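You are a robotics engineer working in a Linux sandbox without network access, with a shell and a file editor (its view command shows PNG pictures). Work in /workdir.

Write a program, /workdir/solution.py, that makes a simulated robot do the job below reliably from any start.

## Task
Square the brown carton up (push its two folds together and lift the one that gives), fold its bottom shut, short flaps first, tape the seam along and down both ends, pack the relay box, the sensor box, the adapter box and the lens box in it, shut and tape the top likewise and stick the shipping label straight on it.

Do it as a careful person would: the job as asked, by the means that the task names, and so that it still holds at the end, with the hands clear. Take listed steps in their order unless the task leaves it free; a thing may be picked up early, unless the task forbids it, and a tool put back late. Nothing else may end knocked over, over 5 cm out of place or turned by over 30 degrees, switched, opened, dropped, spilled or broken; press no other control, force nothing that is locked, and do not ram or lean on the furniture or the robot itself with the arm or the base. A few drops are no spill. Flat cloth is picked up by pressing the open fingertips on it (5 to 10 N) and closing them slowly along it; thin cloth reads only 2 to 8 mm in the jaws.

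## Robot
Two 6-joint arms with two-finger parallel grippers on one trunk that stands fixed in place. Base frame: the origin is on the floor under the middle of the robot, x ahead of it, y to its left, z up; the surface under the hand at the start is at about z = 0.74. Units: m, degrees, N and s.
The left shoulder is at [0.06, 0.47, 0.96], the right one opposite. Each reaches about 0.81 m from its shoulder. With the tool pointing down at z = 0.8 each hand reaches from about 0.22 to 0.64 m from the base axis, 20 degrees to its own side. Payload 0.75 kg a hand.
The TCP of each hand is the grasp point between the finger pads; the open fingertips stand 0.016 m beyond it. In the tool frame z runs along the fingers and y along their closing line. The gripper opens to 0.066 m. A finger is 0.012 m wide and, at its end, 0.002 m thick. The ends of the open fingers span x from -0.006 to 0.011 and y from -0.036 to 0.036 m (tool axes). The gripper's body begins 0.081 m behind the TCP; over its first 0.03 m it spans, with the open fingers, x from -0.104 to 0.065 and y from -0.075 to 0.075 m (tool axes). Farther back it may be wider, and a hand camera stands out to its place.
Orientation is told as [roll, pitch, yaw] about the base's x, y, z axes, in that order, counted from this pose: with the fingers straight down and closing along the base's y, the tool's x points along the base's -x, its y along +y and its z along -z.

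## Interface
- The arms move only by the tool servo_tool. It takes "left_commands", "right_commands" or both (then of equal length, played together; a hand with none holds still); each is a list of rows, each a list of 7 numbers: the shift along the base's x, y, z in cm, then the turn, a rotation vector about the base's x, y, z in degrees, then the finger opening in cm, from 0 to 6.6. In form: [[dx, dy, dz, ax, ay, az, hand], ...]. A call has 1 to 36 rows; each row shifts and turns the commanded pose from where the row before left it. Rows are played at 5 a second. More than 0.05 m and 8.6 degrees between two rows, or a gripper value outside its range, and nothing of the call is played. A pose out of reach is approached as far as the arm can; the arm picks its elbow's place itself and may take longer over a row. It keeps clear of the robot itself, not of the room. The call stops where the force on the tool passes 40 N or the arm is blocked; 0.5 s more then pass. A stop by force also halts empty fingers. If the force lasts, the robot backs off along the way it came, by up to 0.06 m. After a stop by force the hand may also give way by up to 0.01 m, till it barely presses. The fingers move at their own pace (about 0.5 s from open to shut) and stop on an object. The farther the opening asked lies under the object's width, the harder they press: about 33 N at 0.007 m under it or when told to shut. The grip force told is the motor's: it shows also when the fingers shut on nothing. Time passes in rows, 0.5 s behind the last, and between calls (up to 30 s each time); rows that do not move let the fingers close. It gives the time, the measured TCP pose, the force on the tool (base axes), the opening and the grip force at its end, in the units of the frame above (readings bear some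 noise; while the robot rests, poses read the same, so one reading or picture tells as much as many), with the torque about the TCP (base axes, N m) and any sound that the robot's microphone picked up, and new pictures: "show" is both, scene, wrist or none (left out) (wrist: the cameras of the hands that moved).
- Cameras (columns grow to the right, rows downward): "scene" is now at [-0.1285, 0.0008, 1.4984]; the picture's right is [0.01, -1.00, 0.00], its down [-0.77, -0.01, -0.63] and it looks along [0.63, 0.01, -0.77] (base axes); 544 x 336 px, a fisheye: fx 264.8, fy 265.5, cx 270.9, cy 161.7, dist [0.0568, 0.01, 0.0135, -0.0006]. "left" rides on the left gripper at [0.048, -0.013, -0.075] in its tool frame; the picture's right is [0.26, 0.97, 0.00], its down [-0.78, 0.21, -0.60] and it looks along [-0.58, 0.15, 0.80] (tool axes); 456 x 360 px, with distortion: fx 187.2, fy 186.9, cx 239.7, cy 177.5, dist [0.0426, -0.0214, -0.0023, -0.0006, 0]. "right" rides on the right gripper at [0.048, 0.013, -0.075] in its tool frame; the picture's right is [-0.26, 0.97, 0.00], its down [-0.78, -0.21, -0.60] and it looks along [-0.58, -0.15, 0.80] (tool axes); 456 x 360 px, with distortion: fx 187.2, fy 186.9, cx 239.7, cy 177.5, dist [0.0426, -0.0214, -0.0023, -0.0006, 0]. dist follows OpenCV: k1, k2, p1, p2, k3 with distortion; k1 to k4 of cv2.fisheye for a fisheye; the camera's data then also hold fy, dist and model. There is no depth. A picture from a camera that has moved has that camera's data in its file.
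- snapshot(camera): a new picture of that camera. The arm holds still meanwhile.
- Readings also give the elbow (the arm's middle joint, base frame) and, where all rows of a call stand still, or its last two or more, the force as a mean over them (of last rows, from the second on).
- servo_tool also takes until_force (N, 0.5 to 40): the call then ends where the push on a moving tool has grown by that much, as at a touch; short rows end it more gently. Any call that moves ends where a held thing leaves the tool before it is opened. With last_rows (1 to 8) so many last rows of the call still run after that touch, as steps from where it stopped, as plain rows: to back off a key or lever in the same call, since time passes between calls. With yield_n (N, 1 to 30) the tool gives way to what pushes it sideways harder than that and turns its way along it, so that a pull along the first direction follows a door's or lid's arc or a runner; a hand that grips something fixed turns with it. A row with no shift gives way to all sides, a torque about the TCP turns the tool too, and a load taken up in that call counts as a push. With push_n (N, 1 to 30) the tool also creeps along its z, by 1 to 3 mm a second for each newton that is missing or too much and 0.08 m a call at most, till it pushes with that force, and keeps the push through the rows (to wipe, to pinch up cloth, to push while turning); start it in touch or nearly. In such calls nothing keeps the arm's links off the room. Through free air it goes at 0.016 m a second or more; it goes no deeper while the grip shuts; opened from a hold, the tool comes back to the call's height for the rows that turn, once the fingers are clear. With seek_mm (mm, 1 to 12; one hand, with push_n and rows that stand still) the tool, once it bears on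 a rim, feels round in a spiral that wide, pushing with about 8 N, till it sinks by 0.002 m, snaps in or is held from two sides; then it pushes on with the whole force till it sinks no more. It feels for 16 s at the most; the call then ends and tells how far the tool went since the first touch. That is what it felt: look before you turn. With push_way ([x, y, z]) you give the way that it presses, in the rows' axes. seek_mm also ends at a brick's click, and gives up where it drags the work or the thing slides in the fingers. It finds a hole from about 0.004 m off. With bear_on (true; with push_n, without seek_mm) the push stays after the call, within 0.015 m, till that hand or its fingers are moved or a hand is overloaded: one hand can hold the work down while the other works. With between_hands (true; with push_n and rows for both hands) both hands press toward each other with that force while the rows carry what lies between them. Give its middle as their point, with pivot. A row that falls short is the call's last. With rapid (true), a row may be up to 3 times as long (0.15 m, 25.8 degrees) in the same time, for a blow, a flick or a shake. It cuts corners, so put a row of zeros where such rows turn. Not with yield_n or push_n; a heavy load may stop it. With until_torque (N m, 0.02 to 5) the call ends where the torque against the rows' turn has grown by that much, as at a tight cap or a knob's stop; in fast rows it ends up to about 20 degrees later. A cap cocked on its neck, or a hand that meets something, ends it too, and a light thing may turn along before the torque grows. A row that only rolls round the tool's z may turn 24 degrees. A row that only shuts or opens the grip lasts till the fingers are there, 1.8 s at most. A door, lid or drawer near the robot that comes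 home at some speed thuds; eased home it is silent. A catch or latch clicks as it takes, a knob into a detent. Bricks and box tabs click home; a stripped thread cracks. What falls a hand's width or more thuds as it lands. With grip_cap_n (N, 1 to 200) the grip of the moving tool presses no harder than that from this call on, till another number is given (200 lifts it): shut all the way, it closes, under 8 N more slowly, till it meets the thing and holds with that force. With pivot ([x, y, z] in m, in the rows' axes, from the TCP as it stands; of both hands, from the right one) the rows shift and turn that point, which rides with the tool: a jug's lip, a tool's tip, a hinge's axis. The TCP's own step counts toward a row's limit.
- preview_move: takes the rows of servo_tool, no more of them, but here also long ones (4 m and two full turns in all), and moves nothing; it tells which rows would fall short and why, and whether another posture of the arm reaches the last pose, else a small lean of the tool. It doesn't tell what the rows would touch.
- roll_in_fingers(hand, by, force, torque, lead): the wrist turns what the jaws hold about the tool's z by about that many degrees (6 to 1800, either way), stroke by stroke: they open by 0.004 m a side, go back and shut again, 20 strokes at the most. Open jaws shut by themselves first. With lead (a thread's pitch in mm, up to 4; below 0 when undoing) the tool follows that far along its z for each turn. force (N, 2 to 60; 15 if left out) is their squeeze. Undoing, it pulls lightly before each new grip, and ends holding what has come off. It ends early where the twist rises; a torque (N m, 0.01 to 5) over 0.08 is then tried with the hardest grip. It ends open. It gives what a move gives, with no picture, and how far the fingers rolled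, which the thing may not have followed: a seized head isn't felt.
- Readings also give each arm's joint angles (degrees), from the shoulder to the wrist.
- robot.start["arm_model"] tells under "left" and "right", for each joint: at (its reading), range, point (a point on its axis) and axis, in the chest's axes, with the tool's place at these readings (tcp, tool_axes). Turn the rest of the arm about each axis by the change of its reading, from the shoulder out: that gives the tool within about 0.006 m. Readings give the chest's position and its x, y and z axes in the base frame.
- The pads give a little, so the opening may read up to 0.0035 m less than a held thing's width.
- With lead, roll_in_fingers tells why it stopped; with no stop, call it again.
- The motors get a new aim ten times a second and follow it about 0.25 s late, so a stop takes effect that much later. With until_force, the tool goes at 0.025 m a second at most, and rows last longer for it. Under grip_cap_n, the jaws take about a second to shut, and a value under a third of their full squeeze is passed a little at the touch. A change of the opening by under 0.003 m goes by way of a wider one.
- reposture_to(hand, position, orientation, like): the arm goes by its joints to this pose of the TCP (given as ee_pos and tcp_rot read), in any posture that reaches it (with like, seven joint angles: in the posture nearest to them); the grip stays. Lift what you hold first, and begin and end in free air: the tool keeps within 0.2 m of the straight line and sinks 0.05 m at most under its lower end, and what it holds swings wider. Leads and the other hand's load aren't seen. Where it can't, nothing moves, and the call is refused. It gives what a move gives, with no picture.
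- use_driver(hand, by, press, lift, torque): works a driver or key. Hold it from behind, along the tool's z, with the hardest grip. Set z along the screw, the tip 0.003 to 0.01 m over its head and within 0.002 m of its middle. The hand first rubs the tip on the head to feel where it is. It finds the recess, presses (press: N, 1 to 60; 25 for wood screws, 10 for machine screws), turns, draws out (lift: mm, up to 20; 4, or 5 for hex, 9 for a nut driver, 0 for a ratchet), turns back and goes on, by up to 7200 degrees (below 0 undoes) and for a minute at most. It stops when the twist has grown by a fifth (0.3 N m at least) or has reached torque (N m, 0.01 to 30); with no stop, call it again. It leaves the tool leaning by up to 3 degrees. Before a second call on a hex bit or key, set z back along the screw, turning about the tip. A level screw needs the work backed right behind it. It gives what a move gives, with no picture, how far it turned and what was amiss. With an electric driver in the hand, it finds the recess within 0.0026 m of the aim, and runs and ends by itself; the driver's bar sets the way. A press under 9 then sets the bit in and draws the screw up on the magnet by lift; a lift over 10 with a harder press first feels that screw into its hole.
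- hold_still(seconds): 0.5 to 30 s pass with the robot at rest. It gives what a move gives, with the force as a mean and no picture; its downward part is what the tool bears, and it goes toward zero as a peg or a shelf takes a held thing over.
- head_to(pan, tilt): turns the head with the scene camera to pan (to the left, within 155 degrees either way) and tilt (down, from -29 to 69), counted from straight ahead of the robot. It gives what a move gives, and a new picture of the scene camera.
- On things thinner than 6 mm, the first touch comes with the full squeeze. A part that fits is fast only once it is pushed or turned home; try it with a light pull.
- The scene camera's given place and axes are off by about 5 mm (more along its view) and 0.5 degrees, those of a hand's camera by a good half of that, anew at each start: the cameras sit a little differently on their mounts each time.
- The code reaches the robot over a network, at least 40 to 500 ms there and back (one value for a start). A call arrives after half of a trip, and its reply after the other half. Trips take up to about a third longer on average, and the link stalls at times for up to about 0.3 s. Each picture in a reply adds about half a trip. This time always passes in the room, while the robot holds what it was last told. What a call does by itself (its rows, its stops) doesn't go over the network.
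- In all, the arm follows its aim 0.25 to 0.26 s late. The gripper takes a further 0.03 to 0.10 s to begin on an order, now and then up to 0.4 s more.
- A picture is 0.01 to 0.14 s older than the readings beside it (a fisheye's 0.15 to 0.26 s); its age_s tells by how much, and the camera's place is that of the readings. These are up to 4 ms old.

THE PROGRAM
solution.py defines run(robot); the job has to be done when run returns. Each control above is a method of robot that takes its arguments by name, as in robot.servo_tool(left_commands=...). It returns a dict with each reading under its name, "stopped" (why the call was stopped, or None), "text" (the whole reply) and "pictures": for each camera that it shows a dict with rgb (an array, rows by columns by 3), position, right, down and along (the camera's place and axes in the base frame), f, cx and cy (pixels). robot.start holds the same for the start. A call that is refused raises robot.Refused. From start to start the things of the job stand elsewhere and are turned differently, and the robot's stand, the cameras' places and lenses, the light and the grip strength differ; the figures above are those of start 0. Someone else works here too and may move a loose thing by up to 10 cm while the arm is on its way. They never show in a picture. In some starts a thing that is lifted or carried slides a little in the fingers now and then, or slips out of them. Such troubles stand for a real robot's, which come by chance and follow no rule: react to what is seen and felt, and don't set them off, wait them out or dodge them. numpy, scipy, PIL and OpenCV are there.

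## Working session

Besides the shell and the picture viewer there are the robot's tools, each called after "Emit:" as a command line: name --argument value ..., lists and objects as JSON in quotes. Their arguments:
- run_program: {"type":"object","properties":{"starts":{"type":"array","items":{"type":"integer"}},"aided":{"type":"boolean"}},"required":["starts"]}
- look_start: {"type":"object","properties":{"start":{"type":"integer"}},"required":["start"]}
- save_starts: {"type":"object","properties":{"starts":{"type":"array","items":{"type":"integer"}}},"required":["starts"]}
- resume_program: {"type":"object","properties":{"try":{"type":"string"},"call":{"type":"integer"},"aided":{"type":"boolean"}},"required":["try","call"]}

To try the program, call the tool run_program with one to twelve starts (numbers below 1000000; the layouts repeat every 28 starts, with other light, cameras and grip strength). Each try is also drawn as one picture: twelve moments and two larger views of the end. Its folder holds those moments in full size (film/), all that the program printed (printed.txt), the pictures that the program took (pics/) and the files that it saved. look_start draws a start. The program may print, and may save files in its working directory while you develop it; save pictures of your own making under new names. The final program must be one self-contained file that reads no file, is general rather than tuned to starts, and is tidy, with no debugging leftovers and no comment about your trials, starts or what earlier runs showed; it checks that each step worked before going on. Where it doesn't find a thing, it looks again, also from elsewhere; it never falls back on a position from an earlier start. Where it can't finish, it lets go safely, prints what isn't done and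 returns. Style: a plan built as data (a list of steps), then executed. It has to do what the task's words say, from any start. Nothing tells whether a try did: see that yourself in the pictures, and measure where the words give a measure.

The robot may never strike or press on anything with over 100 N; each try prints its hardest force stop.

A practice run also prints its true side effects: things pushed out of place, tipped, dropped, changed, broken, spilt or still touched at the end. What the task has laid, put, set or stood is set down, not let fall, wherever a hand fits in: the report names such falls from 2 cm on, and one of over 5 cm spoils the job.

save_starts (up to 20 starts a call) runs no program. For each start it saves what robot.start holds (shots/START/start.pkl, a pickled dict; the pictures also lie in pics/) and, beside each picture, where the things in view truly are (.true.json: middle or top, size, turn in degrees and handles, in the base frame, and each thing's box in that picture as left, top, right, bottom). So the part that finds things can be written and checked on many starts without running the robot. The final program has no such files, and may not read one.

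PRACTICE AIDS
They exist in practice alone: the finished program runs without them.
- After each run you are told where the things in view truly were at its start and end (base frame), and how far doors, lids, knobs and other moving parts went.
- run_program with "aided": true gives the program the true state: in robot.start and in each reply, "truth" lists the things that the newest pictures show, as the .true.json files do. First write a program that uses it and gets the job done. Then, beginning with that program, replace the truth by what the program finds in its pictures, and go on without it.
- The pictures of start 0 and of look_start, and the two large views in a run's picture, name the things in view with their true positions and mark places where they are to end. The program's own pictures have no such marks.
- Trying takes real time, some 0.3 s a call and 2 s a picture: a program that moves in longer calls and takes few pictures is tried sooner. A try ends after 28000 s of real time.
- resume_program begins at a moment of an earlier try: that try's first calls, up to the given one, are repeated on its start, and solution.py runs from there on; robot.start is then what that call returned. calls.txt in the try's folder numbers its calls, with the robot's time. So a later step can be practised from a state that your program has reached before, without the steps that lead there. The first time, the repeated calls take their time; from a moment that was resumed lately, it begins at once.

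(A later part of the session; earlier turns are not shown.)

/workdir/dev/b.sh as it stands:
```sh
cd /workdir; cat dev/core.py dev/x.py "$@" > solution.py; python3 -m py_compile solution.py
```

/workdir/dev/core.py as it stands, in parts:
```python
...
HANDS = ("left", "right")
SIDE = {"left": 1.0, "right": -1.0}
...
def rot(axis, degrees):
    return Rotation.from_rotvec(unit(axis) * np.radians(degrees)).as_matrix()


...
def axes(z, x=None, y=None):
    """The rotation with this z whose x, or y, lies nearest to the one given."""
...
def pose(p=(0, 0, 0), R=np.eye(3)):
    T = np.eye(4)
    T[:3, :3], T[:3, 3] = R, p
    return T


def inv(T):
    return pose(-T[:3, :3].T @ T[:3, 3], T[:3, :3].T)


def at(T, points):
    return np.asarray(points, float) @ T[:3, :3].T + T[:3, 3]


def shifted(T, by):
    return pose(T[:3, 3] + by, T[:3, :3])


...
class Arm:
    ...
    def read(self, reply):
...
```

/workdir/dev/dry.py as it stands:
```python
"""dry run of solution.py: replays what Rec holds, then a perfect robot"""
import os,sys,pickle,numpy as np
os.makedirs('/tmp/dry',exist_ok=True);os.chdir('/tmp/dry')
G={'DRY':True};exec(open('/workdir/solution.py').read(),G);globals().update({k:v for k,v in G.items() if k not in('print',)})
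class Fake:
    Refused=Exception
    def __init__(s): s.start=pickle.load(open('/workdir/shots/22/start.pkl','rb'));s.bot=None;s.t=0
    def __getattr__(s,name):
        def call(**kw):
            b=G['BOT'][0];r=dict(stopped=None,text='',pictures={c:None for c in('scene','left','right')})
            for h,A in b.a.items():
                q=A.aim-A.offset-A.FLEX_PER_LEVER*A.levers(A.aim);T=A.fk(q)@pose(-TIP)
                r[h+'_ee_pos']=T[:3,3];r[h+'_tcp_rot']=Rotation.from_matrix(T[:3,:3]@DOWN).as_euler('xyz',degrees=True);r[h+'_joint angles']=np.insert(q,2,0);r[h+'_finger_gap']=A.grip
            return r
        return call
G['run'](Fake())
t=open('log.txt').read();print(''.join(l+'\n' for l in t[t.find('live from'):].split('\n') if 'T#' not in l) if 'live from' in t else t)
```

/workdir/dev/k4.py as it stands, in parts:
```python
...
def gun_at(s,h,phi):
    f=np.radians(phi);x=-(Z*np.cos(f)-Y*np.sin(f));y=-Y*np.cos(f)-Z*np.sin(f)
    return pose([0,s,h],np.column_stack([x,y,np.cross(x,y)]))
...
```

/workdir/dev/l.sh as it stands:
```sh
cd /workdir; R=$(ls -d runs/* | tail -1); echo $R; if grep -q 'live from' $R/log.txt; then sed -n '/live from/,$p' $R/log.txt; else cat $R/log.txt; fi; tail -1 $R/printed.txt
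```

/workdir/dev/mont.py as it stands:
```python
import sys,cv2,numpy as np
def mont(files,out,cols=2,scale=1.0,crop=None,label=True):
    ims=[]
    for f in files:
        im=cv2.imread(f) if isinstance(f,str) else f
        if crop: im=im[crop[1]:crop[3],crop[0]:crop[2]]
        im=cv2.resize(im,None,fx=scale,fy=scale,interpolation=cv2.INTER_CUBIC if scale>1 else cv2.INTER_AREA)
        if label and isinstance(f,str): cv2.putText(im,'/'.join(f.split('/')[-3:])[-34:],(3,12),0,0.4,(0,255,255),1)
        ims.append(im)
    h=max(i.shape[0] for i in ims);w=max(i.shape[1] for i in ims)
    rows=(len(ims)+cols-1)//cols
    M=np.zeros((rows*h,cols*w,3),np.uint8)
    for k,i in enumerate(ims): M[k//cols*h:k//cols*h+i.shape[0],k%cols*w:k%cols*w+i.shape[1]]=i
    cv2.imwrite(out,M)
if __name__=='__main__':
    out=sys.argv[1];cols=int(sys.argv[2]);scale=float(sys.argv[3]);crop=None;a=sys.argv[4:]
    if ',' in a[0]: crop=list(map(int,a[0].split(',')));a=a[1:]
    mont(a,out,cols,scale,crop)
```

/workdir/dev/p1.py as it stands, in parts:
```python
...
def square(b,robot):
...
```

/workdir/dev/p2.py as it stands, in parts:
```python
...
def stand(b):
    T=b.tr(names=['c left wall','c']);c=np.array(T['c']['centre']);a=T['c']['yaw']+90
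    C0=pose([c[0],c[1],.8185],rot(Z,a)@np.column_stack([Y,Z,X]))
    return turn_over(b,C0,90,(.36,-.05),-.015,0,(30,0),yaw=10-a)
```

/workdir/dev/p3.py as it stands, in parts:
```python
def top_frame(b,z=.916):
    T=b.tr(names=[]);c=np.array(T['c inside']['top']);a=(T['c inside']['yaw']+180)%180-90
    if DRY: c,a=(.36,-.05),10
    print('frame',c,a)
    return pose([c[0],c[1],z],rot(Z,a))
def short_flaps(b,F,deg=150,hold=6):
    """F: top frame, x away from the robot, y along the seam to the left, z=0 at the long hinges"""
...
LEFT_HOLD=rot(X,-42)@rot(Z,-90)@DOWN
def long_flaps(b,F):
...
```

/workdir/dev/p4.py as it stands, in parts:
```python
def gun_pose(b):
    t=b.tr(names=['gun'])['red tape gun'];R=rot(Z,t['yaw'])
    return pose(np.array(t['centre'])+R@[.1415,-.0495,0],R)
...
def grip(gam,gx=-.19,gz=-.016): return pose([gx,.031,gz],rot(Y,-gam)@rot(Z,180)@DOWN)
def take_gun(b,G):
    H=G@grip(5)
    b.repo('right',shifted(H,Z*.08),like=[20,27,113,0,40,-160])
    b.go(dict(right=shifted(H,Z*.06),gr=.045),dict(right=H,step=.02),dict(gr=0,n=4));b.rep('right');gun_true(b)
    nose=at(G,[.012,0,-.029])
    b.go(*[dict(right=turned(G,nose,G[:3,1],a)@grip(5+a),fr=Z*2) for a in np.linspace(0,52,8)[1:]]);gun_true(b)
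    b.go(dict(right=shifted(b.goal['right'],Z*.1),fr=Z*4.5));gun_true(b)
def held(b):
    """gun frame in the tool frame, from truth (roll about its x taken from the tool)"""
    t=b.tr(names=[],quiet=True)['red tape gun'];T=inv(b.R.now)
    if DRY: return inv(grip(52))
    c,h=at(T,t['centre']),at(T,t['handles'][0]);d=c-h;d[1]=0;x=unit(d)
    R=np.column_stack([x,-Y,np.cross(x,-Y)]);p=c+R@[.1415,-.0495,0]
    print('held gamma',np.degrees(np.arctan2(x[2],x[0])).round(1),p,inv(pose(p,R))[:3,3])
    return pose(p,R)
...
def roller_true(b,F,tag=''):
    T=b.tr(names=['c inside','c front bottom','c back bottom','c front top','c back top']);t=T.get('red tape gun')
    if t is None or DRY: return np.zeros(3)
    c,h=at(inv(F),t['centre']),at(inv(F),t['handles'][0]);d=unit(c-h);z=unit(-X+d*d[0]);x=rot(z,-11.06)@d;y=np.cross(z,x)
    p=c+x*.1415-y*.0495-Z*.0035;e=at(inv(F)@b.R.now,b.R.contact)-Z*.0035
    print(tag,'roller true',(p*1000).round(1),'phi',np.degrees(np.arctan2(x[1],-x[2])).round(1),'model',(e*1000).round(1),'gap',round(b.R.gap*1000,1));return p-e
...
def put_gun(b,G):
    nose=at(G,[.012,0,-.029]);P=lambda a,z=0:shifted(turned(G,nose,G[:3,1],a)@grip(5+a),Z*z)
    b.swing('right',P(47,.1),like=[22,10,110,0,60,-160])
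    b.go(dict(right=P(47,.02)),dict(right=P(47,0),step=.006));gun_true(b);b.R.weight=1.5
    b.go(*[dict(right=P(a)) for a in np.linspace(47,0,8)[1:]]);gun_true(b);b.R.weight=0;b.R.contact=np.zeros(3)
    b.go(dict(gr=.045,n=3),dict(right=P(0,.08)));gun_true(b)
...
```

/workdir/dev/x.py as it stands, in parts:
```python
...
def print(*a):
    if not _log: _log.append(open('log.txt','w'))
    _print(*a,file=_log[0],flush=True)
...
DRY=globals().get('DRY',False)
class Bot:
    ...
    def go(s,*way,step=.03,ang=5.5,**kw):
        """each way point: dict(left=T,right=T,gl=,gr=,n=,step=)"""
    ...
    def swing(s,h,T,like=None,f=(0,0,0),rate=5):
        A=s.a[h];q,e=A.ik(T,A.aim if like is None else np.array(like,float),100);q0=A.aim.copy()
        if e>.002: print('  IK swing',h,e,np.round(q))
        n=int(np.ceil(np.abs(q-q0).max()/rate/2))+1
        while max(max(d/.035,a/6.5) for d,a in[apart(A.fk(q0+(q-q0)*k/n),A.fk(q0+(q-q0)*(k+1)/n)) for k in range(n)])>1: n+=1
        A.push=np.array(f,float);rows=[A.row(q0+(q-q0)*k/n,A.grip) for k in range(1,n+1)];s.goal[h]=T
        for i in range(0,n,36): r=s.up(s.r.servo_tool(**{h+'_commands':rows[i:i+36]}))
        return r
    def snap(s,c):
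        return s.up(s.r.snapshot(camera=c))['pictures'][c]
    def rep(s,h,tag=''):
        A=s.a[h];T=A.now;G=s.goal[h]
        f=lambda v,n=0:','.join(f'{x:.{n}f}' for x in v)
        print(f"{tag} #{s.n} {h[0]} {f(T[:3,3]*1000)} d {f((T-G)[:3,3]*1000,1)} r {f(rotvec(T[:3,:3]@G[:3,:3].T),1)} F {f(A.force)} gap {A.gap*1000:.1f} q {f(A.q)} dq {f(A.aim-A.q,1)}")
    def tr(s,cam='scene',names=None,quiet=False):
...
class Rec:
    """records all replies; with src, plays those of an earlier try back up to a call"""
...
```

Emit:
resume_program --try "031_start22" --call 105 --aided true

```text
start 22: the program ran to its end; ended at 200 s after 39 calls; force stops 0; side effects: ship gun is still touched; picture: runs/033_start22/film.png
truly, at the start (base frame, m): brown carton middle [0.41, 0.03, 0.742], turned -90.0 degrees; relay box middle [0.47, 0.22, 0.755], turned 3.0 degrees; brown carton inside top [0.365, 0.03, 0.818], turned -90.0 degrees; sensor box middle [0.335, 0.22, 0.756], turned -2.0 degrees; adapter box middle [0.605, 0.08, 0.757], turned -86.0 degrees; lens box middle [0.595, 0.21, 0.762], turned -5.0 degrees; shipping label middle [0.635, -0.115, 0.815], turned -90.0 degrees; brown carton back bottom flap middle [0.321, -0.12, 0.751], turned to 0.0 degrees (shut 90.0, open 0.0); brown carton back wall middle [0.41, -0.12, 0.751], turned to 178.0 degrees (shut 90.0, open 0.0); brown carton front bottom flap middle [0.321, 0.03, 0.742], turned to 0.0 degrees (shut 90.0, open 0.0); brown carton left bottom flap middle [0.325, 0.06, 0.748], turned to 0.0 degrees (shut 90.0, open 0.0); brown carton back top flap middle [0.499, -0.12, 0.751], turned to 0.0 degrees (shut 90.0, open 0.0); brown carton left wall middle [0.41, 0.06, 0.748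], turned to 2.0 degrees (shut 90.0, open 0.0); brown carton front top flap middle [0.499, 0.03, 0.742], turned to 0.0 degrees (shut 90.0, open 0.0); brown carton left top flap middle [0.495, 0.06, 0.748], turned to 0.0 degrees (shut 90.0, open 0.0); red tape gun middle [0.459, -0.313, 0.769], turned 5.0 degrees
truly, at the end (base frame, m): brown carton middle [0.353, -0.142, 0.866], turned -87.0 degrees; relay box middle [0.47, 0.22, 0.755], turned 3.0 degrees; brown carton inside top [0.429, -0.139, 0.911], turned -87.0 degrees; sensor box middle [0.335, 0.22, 0.756], turned -2.0 degrees; adapter box middle [0.605, 0.08, 0.757], turned -86.0 degrees; lens box middle [0.595, 0.21, 0.762], turned -5.0 degrees; shipping label middle [0.635, -0.115, 0.815], turned -90.0 degrees; red tape gun middle [0.47, -0.397, 1.111], turned 137.0 degrees; brown carton left wall middle [0.424, -0.029, 0.866], turned to 92.4 degrees (shut 90.0, open 0.0); brown carton left top flap middle [0.424, -0.029, 0.782], turned to -0.0 degrees (shut 90.0, open 0.0); brown carton left bottom flap middle [0.428, -0.067, 0.913], turned to 89.8 degrees (shut 90.0, open 0.0); brown carton back bottom flap middle [0.468, -0.131, 0.917], turned to 90.1 degrees (shut 90.0, open 0.0); brown carton back wall middle [0.506, -0.129, 0.866], turned to 87.6 degrees (shut 90.0, open 0.0); brown carton front bottom flap middle [0.391, -0.141, 0.917], turned to 90.1 degrees (shut 90.0, open 0.0); brown carton back top flap middle [0.505, -0.129, 0.778], turned to 0.5 degrees (shut 90.0, open 0.0); brown carton front top flap middle [0.353, -0.142, 0.778], turned to 0.8 degrees (shut 90.0, open 0.0)
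truly, parts that move: brown carton back bottom flap turns from 90 (shut) to 0 (open) degrees: 0 at the start, 0 to 90.3 on the way, 90.1 at the end; brown carton back wall turns from 90 (shut) to 0 (open) degrees: 178 at the start, 87.6 to 178 on the way, 87.6 at the end; brown carton front bottom flap turns from 90 (shut) to 0 (open) degrees: 0 at the start, 0 to 90.3 on the way, 90.1 at the end; brown carton left bottom flap turns from 90 (shut) to 0 (open) degrees: 0 at the start, 0 to 90 on the way, 89.8 at the end; brown carton back top flap turns from 90 (shut) to 0 (open) degrees: 0 at the start, -2.3 to 0.5 on the way, 0.5 at the end; brown carton left wall turns from 90 (shut) to 0 (open) degrees: 2 at the start, 2 to 92.4 on the way, 92.4 at the end; brown carton front top flap turns from 90 (shut) to 0 (open) degrees: 0 at the start, 0 to 9.9 on the way, 0.8 at the end; brown carton left top flap turns from 90 (shut) to 0 (open) degrees: 0 at the start, 0 to 0 on the way, -0 at the end
```

```bash
cd /workdir; sh dev/l.sh | cut -c1-150; R=$(ls -d runs/* | tail -1); python3 dev/mont.py view/a.png 3 1 $(ls $R/pics/*left.png | tail -6)  $(ls $R/pics/*scene.png | tail -3)
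```

```text
runs/033_start22
------- live from here
   T#105 c:[0.298, -0.053, 0.866] y-75 t90 bbF:90 bw:88 fbF:90 ftF:2 lbF:90 ltF:-0 lw:92 rbF:90
   T#106 
frame [ 0.372 -0.034  0.911] 15.0
   T#109 
frame [ 0.415 -0.209  0.911] 23.0
   T#112 bbF:90 btF:0 fbF:90 ftF:1 c inside:[0.421, -0.212, 0.911] y-69 tNone
off roller true [   0.4 -141.7  -40.6] phi 42.8 model [  -3.7 -142.2  -40.1] gap 21.8
   T#115 bbF:90 btF:0 fbF:90 ftF:1 c inside:[0.421, -0.212, 0.911] y-70 tNone
press 42 2 roller true [  -0.1 -123.9  -45.5] phi 41.6 model [  -1.9 -121.1  -40.9] gap 21.8
 #115 r 534,-456,988 d -0.4,0.2,-4.8 r -0.5,0.1,0.4 F 10,-5,-7 gap 21.8 q -20,17,95,57,72,-49 dq -0.2,-0.3,-0.2,0.4,0.3,0.5
 #115 l 371,-106,877 d 0.8,-1.7,0.5 r -0.1,0.3,-0.1 F 3,-4,4 gap 65.9 q 60,46,56,5,48,-9 dq 0.1,-0.5,1.0,-0.5,-0.6,0.3
   T#117 bbF:90 btF:0 fbF:90 ftF:1 c inside:[0.421, -0.212, 0.911] y-70 tNone
press 42 3 roller true [   0.3 -123.   -45.5] phi 41.6 model [  -1.8 -120.3  -40.8] gap 21.8
 #117 r 534,-455,989 d -0.6,1.2,-4.5 r -0.6,-0.0,0.5 F 13,-7,-6 gap 21.8 q -19,17,95,58,72,-49 dq -0.3,-0.2,-0.3,0.4,0.4,0.6
 #117 l 372,-106,876 d 1.7,-1.2,-0.1 r 0.1,0.1,-0.1 F -2,4,2 gap 65.9 q 60,46,56,4,48,-9 dq 0.1,-0.6,1.1,-0.1,-0.6,0.2
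   T#119 bbF:90 btF:0 fbF:90 ftF:1 c inside:[0.421, -0.212, 0.911] y-70 tNone
press 42 5 roller true [   0.7 -122.1  -45.5] phi 41.6 model [  -2.  -119.1  -40.7] gap 21.8
 #119 r 533,-454,989 d -0.8,2.4,-4.4 r -0.6,-0.0,0.7 F 16,-9,-5 gap 21.8 q -19,17,95,58,72,-49 dq -0.4,-0.2,-0.3,0.4,0.3,0.7
 #119 l 372,-106,876 d 1.7,-1.1,-0.3 r 0.1,0.1,-0.1 F -11,19,-1 gap 65.9 q 60,46,56,4,48,-9 dq 0.1,-0.6,1.0,-0.1,-0.6,0.2
  ! 120 ['heard: rip']
   T#121 bbF:90 btF:0 fbF:90 ftF:1 c inside:[0.421, -0.212, 0.911] y-70 tNone
press 42 6 roller true [   1.2 -123.1  -48.8] phi 40.1 model [  -2.7 -116.8  -40. ] gap 22.1
 #121 r 533,-452,989 d -1.6,4.4,-4.0 r -0.5,0.1,0.9 F 12,-8,-6 gap 22.1 q -19,17,95,58,72,-49 dq -0.6,-0.1,-0.4,0.4,0.2,0.6
 #121 l 372,-106,876 d 1.4,-1.4,-0.4 r 0.0,0.2,-0.1 F -3,4,2 gap 65.9 q 60,46,56,5,48,-9 dq 0.1,-0.6,1.1,-0.3,-0.6,0.3
   T#123 bbF:90 btF:0 fbF:90 ftF:1 c inside:[0.421, -0.212, 0.911] y-69 tNone
up roller true [   0.5 -122.2  -16.3] phi 40.8 model [  -2.4 -117.2   -8.7] gap 22.1
  ! 124 ['heard: rip']
   T#125 bbF:90 btF:-2 fbF:90 ftF:10 c inside:[0.408, -0.216, 0.911] y-70 tNone
top roller true [   5.7 -109.     7.4] phi -2.0 model [  5.2 -62.7  16.3] gap 27.8
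  ! 127 ['heard: rip, rip, rip']
   T#128 bbF:90 btF:-1 fbF:90 ftF:1 c inside:[0.384, -0.156, 0.911] y-71 tNone
end roller true [-15.9 106.8  11.7] phi -36.9 model [ -1.3 109.1  10.9] gap 21.8
  ! 130 ['heard: rip']
   T#131 bbF:90 btF:-1 fbF:90 ftF:1
corner roller true [-13.6 115.8  11.1] phi -46.4 model [  1.9 119.1   8.4] gap 21.8
 #131 r 340,2,1084 d 0.5,-0.1,7.8 r -0.2,-0.4,0.5 F -4,-25,-5 gap 21.8 q 78,44,33,-59,103,23 dq -0.1,-0.2,1.6,0.7,-0.4,1.6
  ! 133 ['heard: rip']
   T#134 bbF:90 btF:-1 fbF:90 ftF:1 c inside:[0.384, -0.156, 0.911] y-71 tNone
down roller true [-12.3  97.9  10.2] phi -55.3 model [  3.1 114.1  -6.7] gap 23.4
 #134 r 339,6,1063 d 1.2,-0.1,9.9 r -1.7,-0.5,1.3 F 1,8,12 gap 23.4 q 79,45,37,-60,102,25 dq -0.1,0.0,1.2,1.3,-0.3,3.1
   T#137 bbF:90 btF:-1 fbF:90 ftF:1
down roller true [-17.   79.8  11.1] phi -60.7 model [  2.5 109.  -22. ] gap 25.9
 #137 r 341,2,1047 d 2.0,-1.9,14.1 r -2.0,-0.3,1.4 F 5,28,10 gap 25.9 q 79,43,43,-59,99,28 dq 0.0,0.6,1.1,1.2,-0.6,3.8
   T#140 bbF:90 btF:-1 fbF:90 ftF:1 c inside:[0.384, -0.156, 0.911] y-71 tNone
cut roller true [-29.3  53.3   8.9] phi -44.8 model [  9.3 112.8 -25.1] gap 30.1
 #140 r 366,-55,1077 d 3.8,-3.1,23.4 r -1.5,-2.3,3.0 F 5,17,16 gap 30.1 q 71,19,72,-46,78,40 dq -0.0,1.7,0.6,1.8,-0.1,4.3
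  ! 142 ['heard: snap']
   T#144 c:[0.353, -0.142, 0.866] y-87 t90 bbF:90 btF:0 bw:88 fbF:90 ftF:1 lbF:90 ltF:-0 lw:92
```

View /workdir/view/a.png

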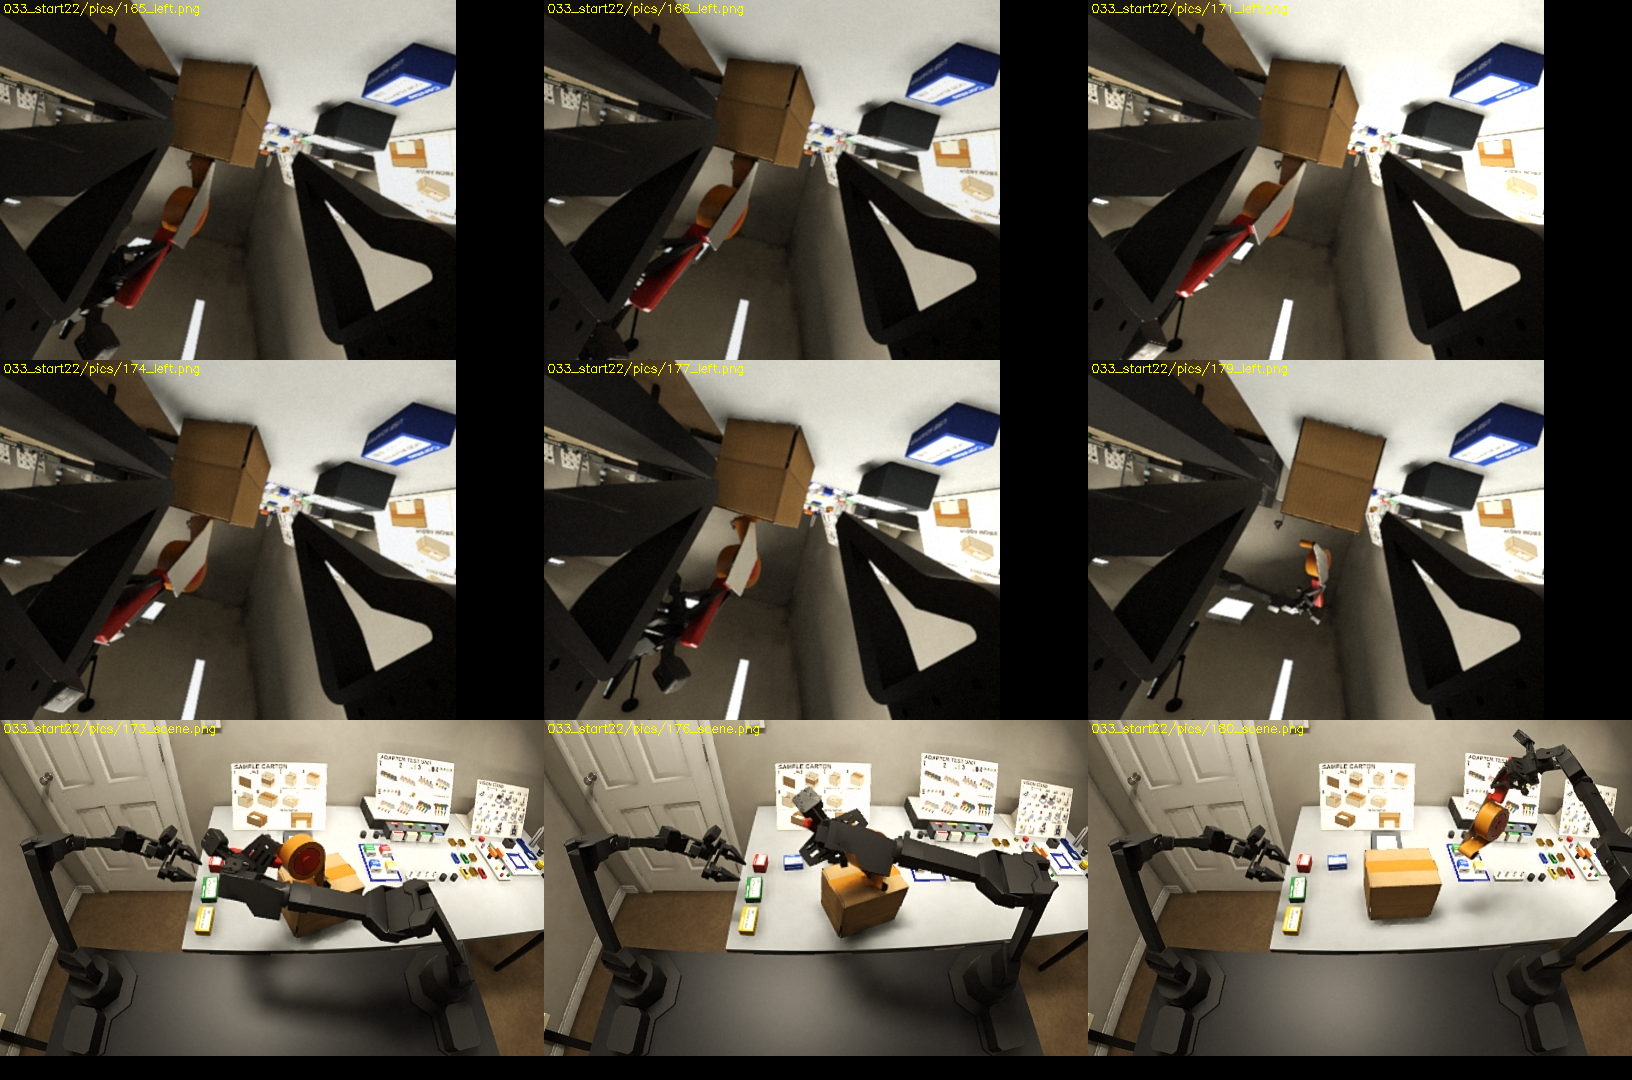

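```bash
cd /workdir
grep -n "T#\|frame\|held" runs/029_start22/log.txt | sed -n '20,45p' | cut -c1-110
cat > dev/p5.py <<'E'
def heard(r,w): return any(l.startswith('heard') and w in l for l in r['text'].split('\n'))
def ready_gun(b,F):
    K=grip(52)
    def W(s,h,phi,fy=0,fz=0,**k): return dict(right=F@gun_at(s,h+.0035,phi)@K,fr=Z*(4.5-fz)+F[:3,1]*fy,**k)
    b.swing('right',W(-.19,.0,20)['right'],like=[20,-10,110,20,50,10],f=Z*4.5);b.rep('right')
    b.go(W(-.15,-.04,20));K=inv(held(b))
    b.R.contact=inv(K)[:3,3];b.R.middle=at(inv(K),[-.11,.04,0]);b.R.weight=2.8
    def W(s,h,phi,fy=0,fz=0,**k): return dict(right=F@gun_at(s,h+.0035,phi)@K,fr=-Z*fz+F[:3,1]*fy,**k)
    b.go(W(-.135,-.03,15));e=roller_true(b,F,'before')
    K=inv(pose(inv(K)[:3,3]+b.R.now[:3,:3].T@F[:3,:3]@e,inv(K)[:3,:3]));b.R.contact=inv(K)[:3,3]
    return K
def strip(b,F,K,full):
    def W(s,h,phi,fy=0,fz=0,**k): return dict(right=F@gun_at(s,h+.0035,phi)@K,fr=-Z*fz+F[:3,1]*fy,**k)
    def look(tag): roller_true(b,F,tag)
    hold=b.goal['left']
    L=lambda f,fy=0:dict(left=hold,fl=-Z*f-F[:3,1]*fy)
    b.go(W(-.14,-.035,38,**L(14)),W(-.1205,-.035,38,step=.007));look('wall')
    for f in(5,7,9,11):
        r=b.go(W(-.1205,-.035,38,f,n=3,**L(14,f*.4)));look('press %d'%f);b.rep('left')
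        if heard(r,'rip'): break
    b.go(W(-.1205,-.005,38,f*.6,step=.007));look('up')
    b.go(W(-.124,.012,34,n=2,**L(10)),W(-.12,.03,28,n=2),W(-.098,.03,22,n=2));look('over')
    b.go(W(-.097,.013,20,n=3),W(-.095,.011,20,0,5,n=2));look('down')
    if full:
        b.go(W(.02,.011,18,0,5,step=.015));look('mid')
        b.go(dict(left=shifted(b.goal['left'],Z*.03+F[:3,1]*.02)),dict(left=F@pose([-.03,.27,.02],axes([.1,-.6,-.8],y=X))))
        b.go(W(.095,.011,22,0,5,step=.015),W(.11,.012,22,0,1,step=.008),W(.145,.012,20,step=.01));look('beyond')
        for k in((.15,-.015,18),(.149,-.026,17),(.147,-.03,20)):
            r=b.go(W(*k,step=.006));look('cut')
            if heard(r,'snap'): break
        b.go(W(.165,.0,18),W(.16,.05,25),W(-.16,.06,20))
    else:
        b.go(W(-.06,.011,22,0,5,step=.01));look('mid')
        for phi in(48,55,62):
            r=b.go(W(-.06,.012,phi,0,3));look('cut')
            if heard(r,'snap'): break
        b.go(W(-.07,.05,45),W(-.16,.06,20))
        b.go(dict(left=shifted(b.goal['left'],Z*.03+F[:3,1]*.02)),dict(left=F@pose([-.03,.27,.02],axes([.1,-.6,-.8],y=X))))
def spin(b,F,K,half,goal):
    """F: top frame whose y points left; half: outer half sizes along F's x and y; turns it by +90 deg"""
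    yaw=np.degrees(np.arctan2(F[1,0],F[0,0]))
    def W(k,gap,h=-.03,**kw):
        T=pose(F[:3,3]*(1-k)+k*np.r_[goal[:2],F[2,3]],rot(Z,yaw+(goal[2]+90-yaw)*k))
        lean=np.interp(k,[0,1],[35,10]);out=np.interp(k,[0,1],[8,25])
        R=rot(X,-lean)@rot(Y,out)@axes(-Z,x=X)
        left=T@pose(np.array([half[0]+gap,half[1]-.028,h])+R@[.0085,0,0],R)
        right=T@pose(R=rot(Z,-90))@shifted(gun_at(-half[0]-.012-gap,h,12),X*(half[1]-.035))@K
        return dict(left=left,right=right,**kw)
    b.go(W(0,.02,.05,gl=0));b.rep('left');b.rep('right')
    b.go(W(0,.02),W(0,.003,step=.008),*[W(k,.0) for k in np.linspace(0,1,19)[1:]]);b.rep('left');b.rep('right');b.tr(names=['c inside'])
    b.go(W(1,.02,step=.01),W(1,.02,.05))
def any_frame(b,z,near,dry):
    T=b.tr(names=['c inside']);c=np.array(T['c inside']['top']);a=(T['c inside']['yaw']+90-near+45)%90-45+near
    if DRY: c,a=dry[:2],dry[2]
    print('frame',c,a)
    return pose([c[0],c[1],z],rot(Z,a))
def seal(b,F,K):
    z=F[2,3];goal=(.38,-.06,12)
    strip(b,F,K,True)
    spin(b,any_frame(b,z,12,goal),K,(.0785,.1085),goal)
    spin(b,any_frame(b,z,12,goal),K,(.1085,.0785),goal)
    F=any_frame(b,z,12,goal)
    L=lambda z,**k:dict(left=F@pose([0,.05,z],LEFT_HOLD),**k)
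    b.go(L(.06,gl=.066,right=F@gun_at(-.16,.05,20)@K),L(.012),L(.006,fl=-Z*8,n=3),dict(right=F@gun_at(-.15,-.03,30)@K))
    strip(b,F,K,False)
def look_ends(b,F):
    R={h:axes([0,-.55*SIDE[h],-.83],y=X*SIDE[h]) for h in HANDS}
    def P(s,z,f=0,**k): return dict(**{h:F@pose([0,s*SIDE[h],z],R[h]) for h in HANDS},fl=-F[:3,1]*f,fr=F[:3,1]*f,**k)
    b.go(dict(right=shifted(b.goal['right'],Z*.12)))
    b.swing('right',P(.17,.03)['right'],like=[40,10,110,0,30,-50])
    b.go(P(.17,.0,gl=.066,gr=.066));b.snap('left');b.snap('right')
E
cat > dev/m.py <<'E'
def run(robot):
    robot=Rec(robot,'029_start22',72)
    b=Bot(robot)
    square(b,robot)
    C=stand(b)
    F=top_frame(b)
    short_flaps(b,F)
    long_flaps(b,F)
    G=gun_pose(b)
    take_gun(b,G)
    F=top_frame(b)
    K=ready_gun(b,F)
    seal(b,F,K)
    put_gun(b,G)
    look_ends(b,top_frame(b))
E
sh dev/b.sh dev/p[12345].py dev/m.py; python3 dev/dry.py 2>&1 | cut -c1-150 | tail -32; grep DIFF /tmp/dry/log.txt
```

```text
55:   T#50 c:[0.297, -0.054, 0.866] y-78 t90 bbF:67 btF:1 bw:92 fbF:78 lbF:89 ltF:-0 lw:88 rbF:89 rw:88
58:   T#52 c:[0.297, -0.054, 0.866] y-76 t90 bbF:86 btF:-0 bw:88 fbF:86 ftF:3 lbF:90 ltF:-0 lw:92 rbF:90 rw:92
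60:   T#55 c:[0.298, -0.054, 0.866] y-76 t90 bbF:90 btF:0 bw:88 fbF:90 lbF:90 ltF:-0 lw:92 rbF:90 rw:92
61:   T#56 red tape gun:[0.462, -0.314, 0.769] y3 t0
63:   T#59 bbF:90 fbF:90 c inside:[0.372, -0.036, 0.911] y-76 tNone lw:92
65:   T#61 bbF:90 fbF:90 c inside:[0.372, -0.036, 0.911] y-76 tNone lw:92
67:   T#63 bbF:90 fbF:90 c inside:[0.372, -0.036, 0.911] y-76 tNone lw:92
69:   T#64 
70:frame [ 0.372 -0.036  0.911] 14.0
73:held gamma 51.6 [0.1248 0.0381 0.1374] [-0.1852  0.0381 -0.0125]
74:   T#69 bbF:90 fbF:90 ftF:2 c inside:[0.372, -0.036, 0.911] y-76 tNone
76:   T#71 bbF:90 fbF:90 ftF:2 c inside:[0.372, -0.036, 0.911] y-76 tNone
78:   T#74 bbF:90 fbF:90 ftF:2 c inside:[0.372, -0.036, 0.911] y-76 tNone
80:   T#77 bbF:90 fbF:90 ftF:2 c inside:[0.372, -0.036, 0.911] y-76 tNone
82:   T#80 bbF:90 fbF:90 ftF:2 c inside:[0.372, -0.036, 0.911] y-76 tNone
85:   T#83 bbF:90 fbF:90 ftF:2 c inside:[0.372, -0.036, 0.911] y-76 tNone
88:   T#86 bbF:90 fbF:90 ftF:2 c inside:[0.372, -0.036, 0.911] y-76 tNone
92:   T#89 bbF:90 fbF:90 ftF:2 c inside:[0.371, -0.034, 0.911] y-76 tNone
95:   T#92 bbF:90 fbF:90 ftF:2 c inside:[0.371, -0.034, 0.911] y-76 tNone
97:   T#95 bbF:90 fbF:90 ftF:2 c inside:[0.371, -0.034, 0.911] y-76 tNone
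99:   T#98 bbF:90 fbF:90 ftF:2 c inside:[0.371, -0.034, 0.911] y-76 tNone
102:   T#101 bbF:90 fbF:90 ftF:2 c inside:[0.371, -0.034, 0.911] y-76 tNone
104:   T#104 bbF:90 fbF:90 ftF:2 c inside:[0.372, -0.034, 0.911] y-76 tNone
106:   T#107 bbF:90 fbF:90 ftF:2 c inside:[0.372, -0.034, 0.911] y-76 tNone
live from here
 #73 l 345,34,922 d 0.0,0.0,0.0 r 0.0,0.0,0.0 F -1,6,16 gap 66.0 q 49,15,105,44,30,-65 dq 0.0,0.0,-0.0,-0.0,0.0,0.0
 #75 l 345,34,922 d 0.0,0.0,0.0 r 0.0,0.0,0.0 F -1,6,16 gap 66.0 q 49,15,105,44,30,-65 dq 0.0,0.0,-0.0,-0.0,0.0,0.0
 #77 l 345,34,922 d 0.0,0.0,0.0 r 0.0,0.0,0.0 F -1,6,16 gap 66.0 q 49,15,105,44,30,-65 dq 0.0,0.0,-0.0,-0.0,0.0,0.0
 #79 l 345,34,922 d 0.0,0.0,0.0 r 0.0,0.0,0.0 F -1,6,16 gap 66.0 q 49,15,105,44,30,-65 dq 0.0,0.0,-0.0,-0.0,0.0,0.0
frame (0.38, -0.06) 12
  IK right call 99 way 0 0.0093 [ 76.  10.  66. -35. 125. 137.]
 #99 l 468,40,965 d -0.0,0.0,-0.0 r -0.0,-0.0,0.0 F -1,6,16 gap 0.0 q 37,33,65,32,64,-144 dq 0.0,0.0,-0.0,-0.0,0.0,0.0
 #99 r 235,-165,1139 d 12.9,20.1,-6.1 r 5.1,-2.2,3.5 F 1,-1,3 gap 0.0 q 76,14,62,-34,125,142 dq 0.0,0.0,-0.0,0.0,0.0,0.0
  IK right call 100 way 0 0.0074 [ 76.  12.  69. -31. 125. 146.]
 #100 l 284,8,882 d -0.0,0.0,-0.0 r -0.0,0.0,-0.0 F -1,6,16 gap 0.0 q 66,20,99,-7,35,-10 dq 0.0,0.0,-0.0,-0.0,0.0,0.0
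 #100 r 501,-198,1065 d 0.0,-0.0,-0.0 r -0.0,-0.0,0.0 F 1,-1,3 gap 0.0 q 33,5,89,-5,47,28 dq 0.0,0.0,-0.0,0.0,0.0,0.0
frame (0.38, -0.06) 12
  IK right call 104 way 0 0.0091 [ 79.  13.  63. -37. 125. 134.]
 #104 l 504,17,965 d -0.0,0.0,-0.0 r -0.0,-0.0,0.0 F -1,6,16 gap 0.0 q 36,44,44,30,72,-139 dq 0.0,0.0,-0.0,-0.0,0.0,0.0
 #104 r 206,-124,1136 d 18.9,38.1,-9.2 r 9.4,-3.2,5.9 F 1,-1,3 gap 0.0 q 82,18,55,-32,125,146 dq 0.0,0.0,-0.0,0.0,0.0,0.0
  IK right call 105 way 0 0.0288 [ 81.  16.  64. -29. 125. 150.]
 #105 l 307,43,882 d 0.0,0.0,-0.0 r -0.0,0.0,-0.0 F -1,6,16 gap 0.0 q 61,16,105,-3,32,-18 dq 0.0,0.0,-0.0,-0.0,0.0,0.0
 #105 r 478,-234,1065 d -0.0,-0.0,-0.0 r -0.0,-0.0,0.0 F 1,-1,3 gap 0.0 q 30,-3,98,-3,45,24 dq 0.0,0.0,-0.0,0.0,0.0,0.0
frame (0.38, -0.06) 12
 #113 l 370,-11,922 d 0.0,0.0,0.0 r 0.0,0.0,0.0 F -1,6,16 gap 66.0 q 51,23,93,36,31,-53 dq 0.0,0.0,-0.0,-0.0,0.0,0.0
 #115 l 370,-11,922 d 0.0,0.0,0.0 r 0.0,0.0,0.0 F -1,6,16 gap 66.0 q 51,23,93,36,31,-53 dq 0.0,0.0,-0.0,-0.0,0.0,0.0
 #117 l 370,-11,922 d 0.0,0.0,0.0 r 0.0,0.0,0.0 F -1,6,16 gap 66.0 q 51,23,93,36,31,-53 dq 0.0,0.0,-0.0,-0.0,0.0,0.0
 #119 l 370,-11,922 d 0.0,0.0,0.0 r 0.0,0.0,0.0 F -1,6,16 gap 66.0 q 51,23,93,36,31,-53 dq 0.0,0.0,-0.0,-0.0,0.0,0.0
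 gun c [ -49.3  -88.4 -120.2] h [ -39.5  -79.3 -214.7] tilt 90 yaw 104.0 [0.424, -0.246, 1.012] gap 0
 gun c [  36.6  -88.4 -256.8] h [  46.4  -79.3 -351.3] tilt 90 yaw 104.0 [0.424, -0.246, 1.012] gap 0
 gun c [  29.7  -88.4 -177.1] h [  39.5  -79.3 -271.6] tilt 90 yaw 104.0 [0.424, -0.246, 1.012] gap 45.0
frame (0.36, -0.05) 10


REPLAY DIFFERS servo_tool servo_tool
REPLAY DIFFERS servo_tool servo_tool
REPLAY DIFFERS servo_tool servo_tool
REPLAY DIFFERS servo_tool servo_tool
REPLAY DIFFERS servo_tool servo_tool
REPLAY DIFFERS servo_tool servo_tool
REPLAY DIFFERS servo_tool servo_tool
REPLAY DIFFERS servo_tool servo_tool
REPLAY DIFFERS servo_tool servo_tool
REPLAY DIFFERS reposture_to reposture_to
REPLAY DIFFERS reposture_to reposture_to
REPLAY DIFFERS servo_tool servo_tool
REPLAY DIFFERS servo_tool servo_tool
REPLAY DIFFERS servo_tool servo_tool
REPLAY DIFFERS reposture_to reposture_to
REPLAY DIFFERS servo_tool servo_tool
REPLAY DIFFERS servo_tool servo_tool
REPLAY DIFFERS servo_tool servo_tool
REPLAY DIFFERS servo_tool servo_tool
REPLAY DIFFERS servo_tool servo_tool
REPLAY DIFFERS servo_tool servo_tool
REPLAY DIFFERS servo_tool servo_tool
REPLAY DIFFERS servo_tool servo_tool
REPLAY DIFFERS servo_tool servo_tool
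REPLAY DIFFERS servo_tool servo_tool
REPLAY DIFFERS servo_tool servo_tool
REPLAY DIFFERS snapshot servo_tool
```

```bash
cd /workdir; python3 - <<'E'
s=open('dev/p5.py').read()
s=s.replace("right=T@pose(R=rot(Z,-90))@shifted(gun_at(-half[0]-.012-gap,h,12),X*(half[1]-.035))@K",
"Rg=rot(Z,-90+np.interp(k,[0,1],[38,12]))@gun_at(0,0,10)[:3,:3]\n        right=T@pose(np.array([-half[0]-.012-gap,-half[1]+.028,h])-Rg@[0,0,-.029],Rg)@K")
open('dev/p5.py','w').write(s)
E
sed -i "s/'029_start22',72/'029_start22',69/" dev/m.py; sh dev/b.sh dev/p[12345].py dev/m.py; python3 dev/dry.py 2>&1 | cut -c1-150 | grep "IK\|#9\|#10"; grep "DIFF.*snap" /tmp/dry/log.txt
```

```text
 #99 l 468,40,965 d -0.0,0.0,-0.0 r -0.0,-0.0,0.0 F -1,4,16 gap 0.0 q 37,33,65,32,64,-144 dq 0.0,0.0,-0.0,-0.0,0.0,0.0
 #99 r 238,-202,1148 d 0.0,-0.0,0.0 r -0.0,-0.0,-0.0 F -10,-6,-11 gap 0.0 q 80,-4,84,-39,109,113 dq 0.0,0.0,-0.0,0.0,0.0,0.0
 #100 l 284,8,882 d -0.0,0.0,-0.0 r -0.0,0.0,-0.0 F -1,4,16 gap 0.0 q 66,20,99,-7,35,-10 dq 0.0,0.0,-0.0,-0.0,0.0,0.0
 #100 r 492,-195,1068 d 0.0,-0.0,-0.0 r -0.0,-0.0,0.0 F -10,-6,-11 gap 0.0 q 31,4,90,5,48,8 dq 0.0,0.0,-0.0,0.0,0.0,-0.0
 #104 l 504,17,965 d -0.0,0.0,-0.0 r -0.0,-0.0,0.0 F -1,4,16 gap 0.0 q 36,44,44,30,72,-139 dq 0.0,0.0,-0.0,-0.0,0.0,0.0
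 #104 r 202,-179,1148 d 0.0,-0.0,0.0 r -0.0,-0.0,-0.0 F -10,-6,-11 gap 0.0 q 86,-0,79,-39,113,118 dq 0.0,0.0,-0.0,0.0,0.0,0.0
 #105 l 307,43,882 d 0.0,0.0,-0.0 r -0.0,0.0,-0.0 F -1,4,16 gap 0.0 q 61,16,105,-3,32,-18 dq 0.0,0.0,-0.0,-0.0,0.0,0.0
 #105 r 468,-231,1068 d 0.0,-0.0,-0.0 r -0.0,-0.0,0.0 F -10,-6,-11 gap 0.0 q 28,-3,98,8,46,4 dq 0.0,0.0,-0.0,0.0,0.0,-0.0
```

Emit:
resume_program --try "029_start22" --call 69 --aided true

```text
start 22: the program ran to its end; ended at 220 s after 75 calls; force stops 0; side effects: none; picture: runs/034_start22/film.png
truly, at the start (base frame, m): brown carton middle [0.41, 0.03, 0.742], turned -90.0 degrees; relay box middle [0.47, 0.22, 0.755], turned 3.0 degrees; brown carton inside top [0.365, 0.03, 0.818], turned -90.0 degrees; sensor box middle [0.335, 0.22, 0.756], turned -2.0 degrees; adapter box middle [0.605, 0.08, 0.757], turned -86.0 degrees; lens box middle [0.595, 0.21, 0.762], turned -5.0 degrees; shipping label middle [0.635, -0.115, 0.815], turned -90.0 degrees; brown carton back bottom flap middle [0.321, -0.12, 0.751], turned to 0.0 degrees (shut 90.0, open 0.0); brown carton back wall middle [0.41, -0.12, 0.751], turned to 178.0 degrees (shut 90.0, open 0.0); brown carton front bottom flap middle [0.321, 0.03, 0.742], turned to 0.0 degrees (shut 90.0, open 0.0); brown carton left bottom flap middle [0.325, 0.06, 0.748], turned to 0.0 degrees (shut 90.0, open 0.0); brown carton back top flap middle [0.499, -0.12, 0.751], turned to 0.0 degrees (shut 90.0, open 0.0); brown carton left wall middle [0.41, 0.06, 0.748], turned to 2.0 degrees (shut 90.0, open 0.0); brown carton front top flap middle [0.499, 0.03, 0.742], turned to 0.0 degrees (shut 90.0, open 0.0); brown carton left top flap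 middle [0.495, 0.06, 0.748], turned to 0.0 degrees (shut 90.0, open 0.0); red tape gun middle [0.459, -0.313, 0.769], turned 5.0 degrees
truly, at the end (base frame, m): brown carton middle [0.464, -0.043, 0.866], turned 96.0 degrees; relay box middle [0.47, 0.22, 0.755], turned 3.0 degrees; brown carton inside top [0.387, -0.052, 0.911], turned 96.0 degrees; sensor box middle [0.335, 0.22, 0.756], turned -2.0 degrees; adapter box middle [0.605, 0.08, 0.757], turned -86.0 degrees; lens box middle [0.595, 0.21, 0.762], turned -5.0 degrees; shipping label middle [0.635, -0.115, 0.815], turned -90.0 degrees; brown carton left wall middle [0.399, -0.161, 0.866], turned to 92.4 degrees (shut 90.0, open 0.0); brown carton right wall middle [0.376, 0.051, 0.866], turned to 92.4 degrees (shut 90.0, open 0.0); brown carton left bottom flap middle [0.394, -0.123, 0.913], turned to 90.0 degrees (shut 90.0, open 0.0); brown carton right bottom flap middle [0.382, 0.014, 0.913], turned to 90.0 degrees (shut 90.0, open 0.0); brown carton left top flap middle [0.399, -0.161, 0.782], turned to -0.0 degrees (shut 90.0, open 0.0); brown carton right top flap middle [0.376, 0.051, 0.782], turned to 0.0 degrees (shut 90.0, open 0.0); brown carton back bottom flap middle [0.35, -0.062, 0.917], turned to 90.3 degrees (shut 90.0, open 0.0); brown carton front bottom flap middle [0.426, -0.047, 0.917], turned to 90.3 degrees (shut 90.0, open 0.0); brown carton back wall middle [0.312, -0.066, 0.866], turned to 87.6 degrees (shut 90.0, open 0.0)
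truly, parts that move: brown carton back bottom flap turns from 90 (shut) to 0 (open) degrees: 0 at the start, 0 to 90.3 on the way, 90.3 at the end; brown carton back wall turns from 90 (shut) to 0 (open) degrees: 178 at the start, 87.6 to 178 on the way, 87.6 at the end; brown carton front bottom flap turns from 90 (shut) to 0 (open) degrees: 0 at the start, 0 to 90.3 on the way, 90.3 at the end; brown carton left bottom flap turns from 90 (shut) to 0 (open) degrees: 0 at the start, 0 to 90 on the way, 90 at the end; brown carton back top flap turns from 90 (shut) to 0 (open) degrees: 0 at the start, 0 to 1.3 on the way, 1.3 at the end; brown carton left wall turns from 90 (shut) to 0 (open) degrees: 2 at the start, 2 to 92.4 on the way, 92.4 at the end; brown carton front top flap turns from 90 (shut) to 0 (open) degrees: 0 at the start, 0 to 2.5 on the way, 0.2 at the end; brown carton left top flap turns from 90 (shut) to 0 (open) degrees: 0 at the start, 0 to 0 on the way, -0 at the end
```

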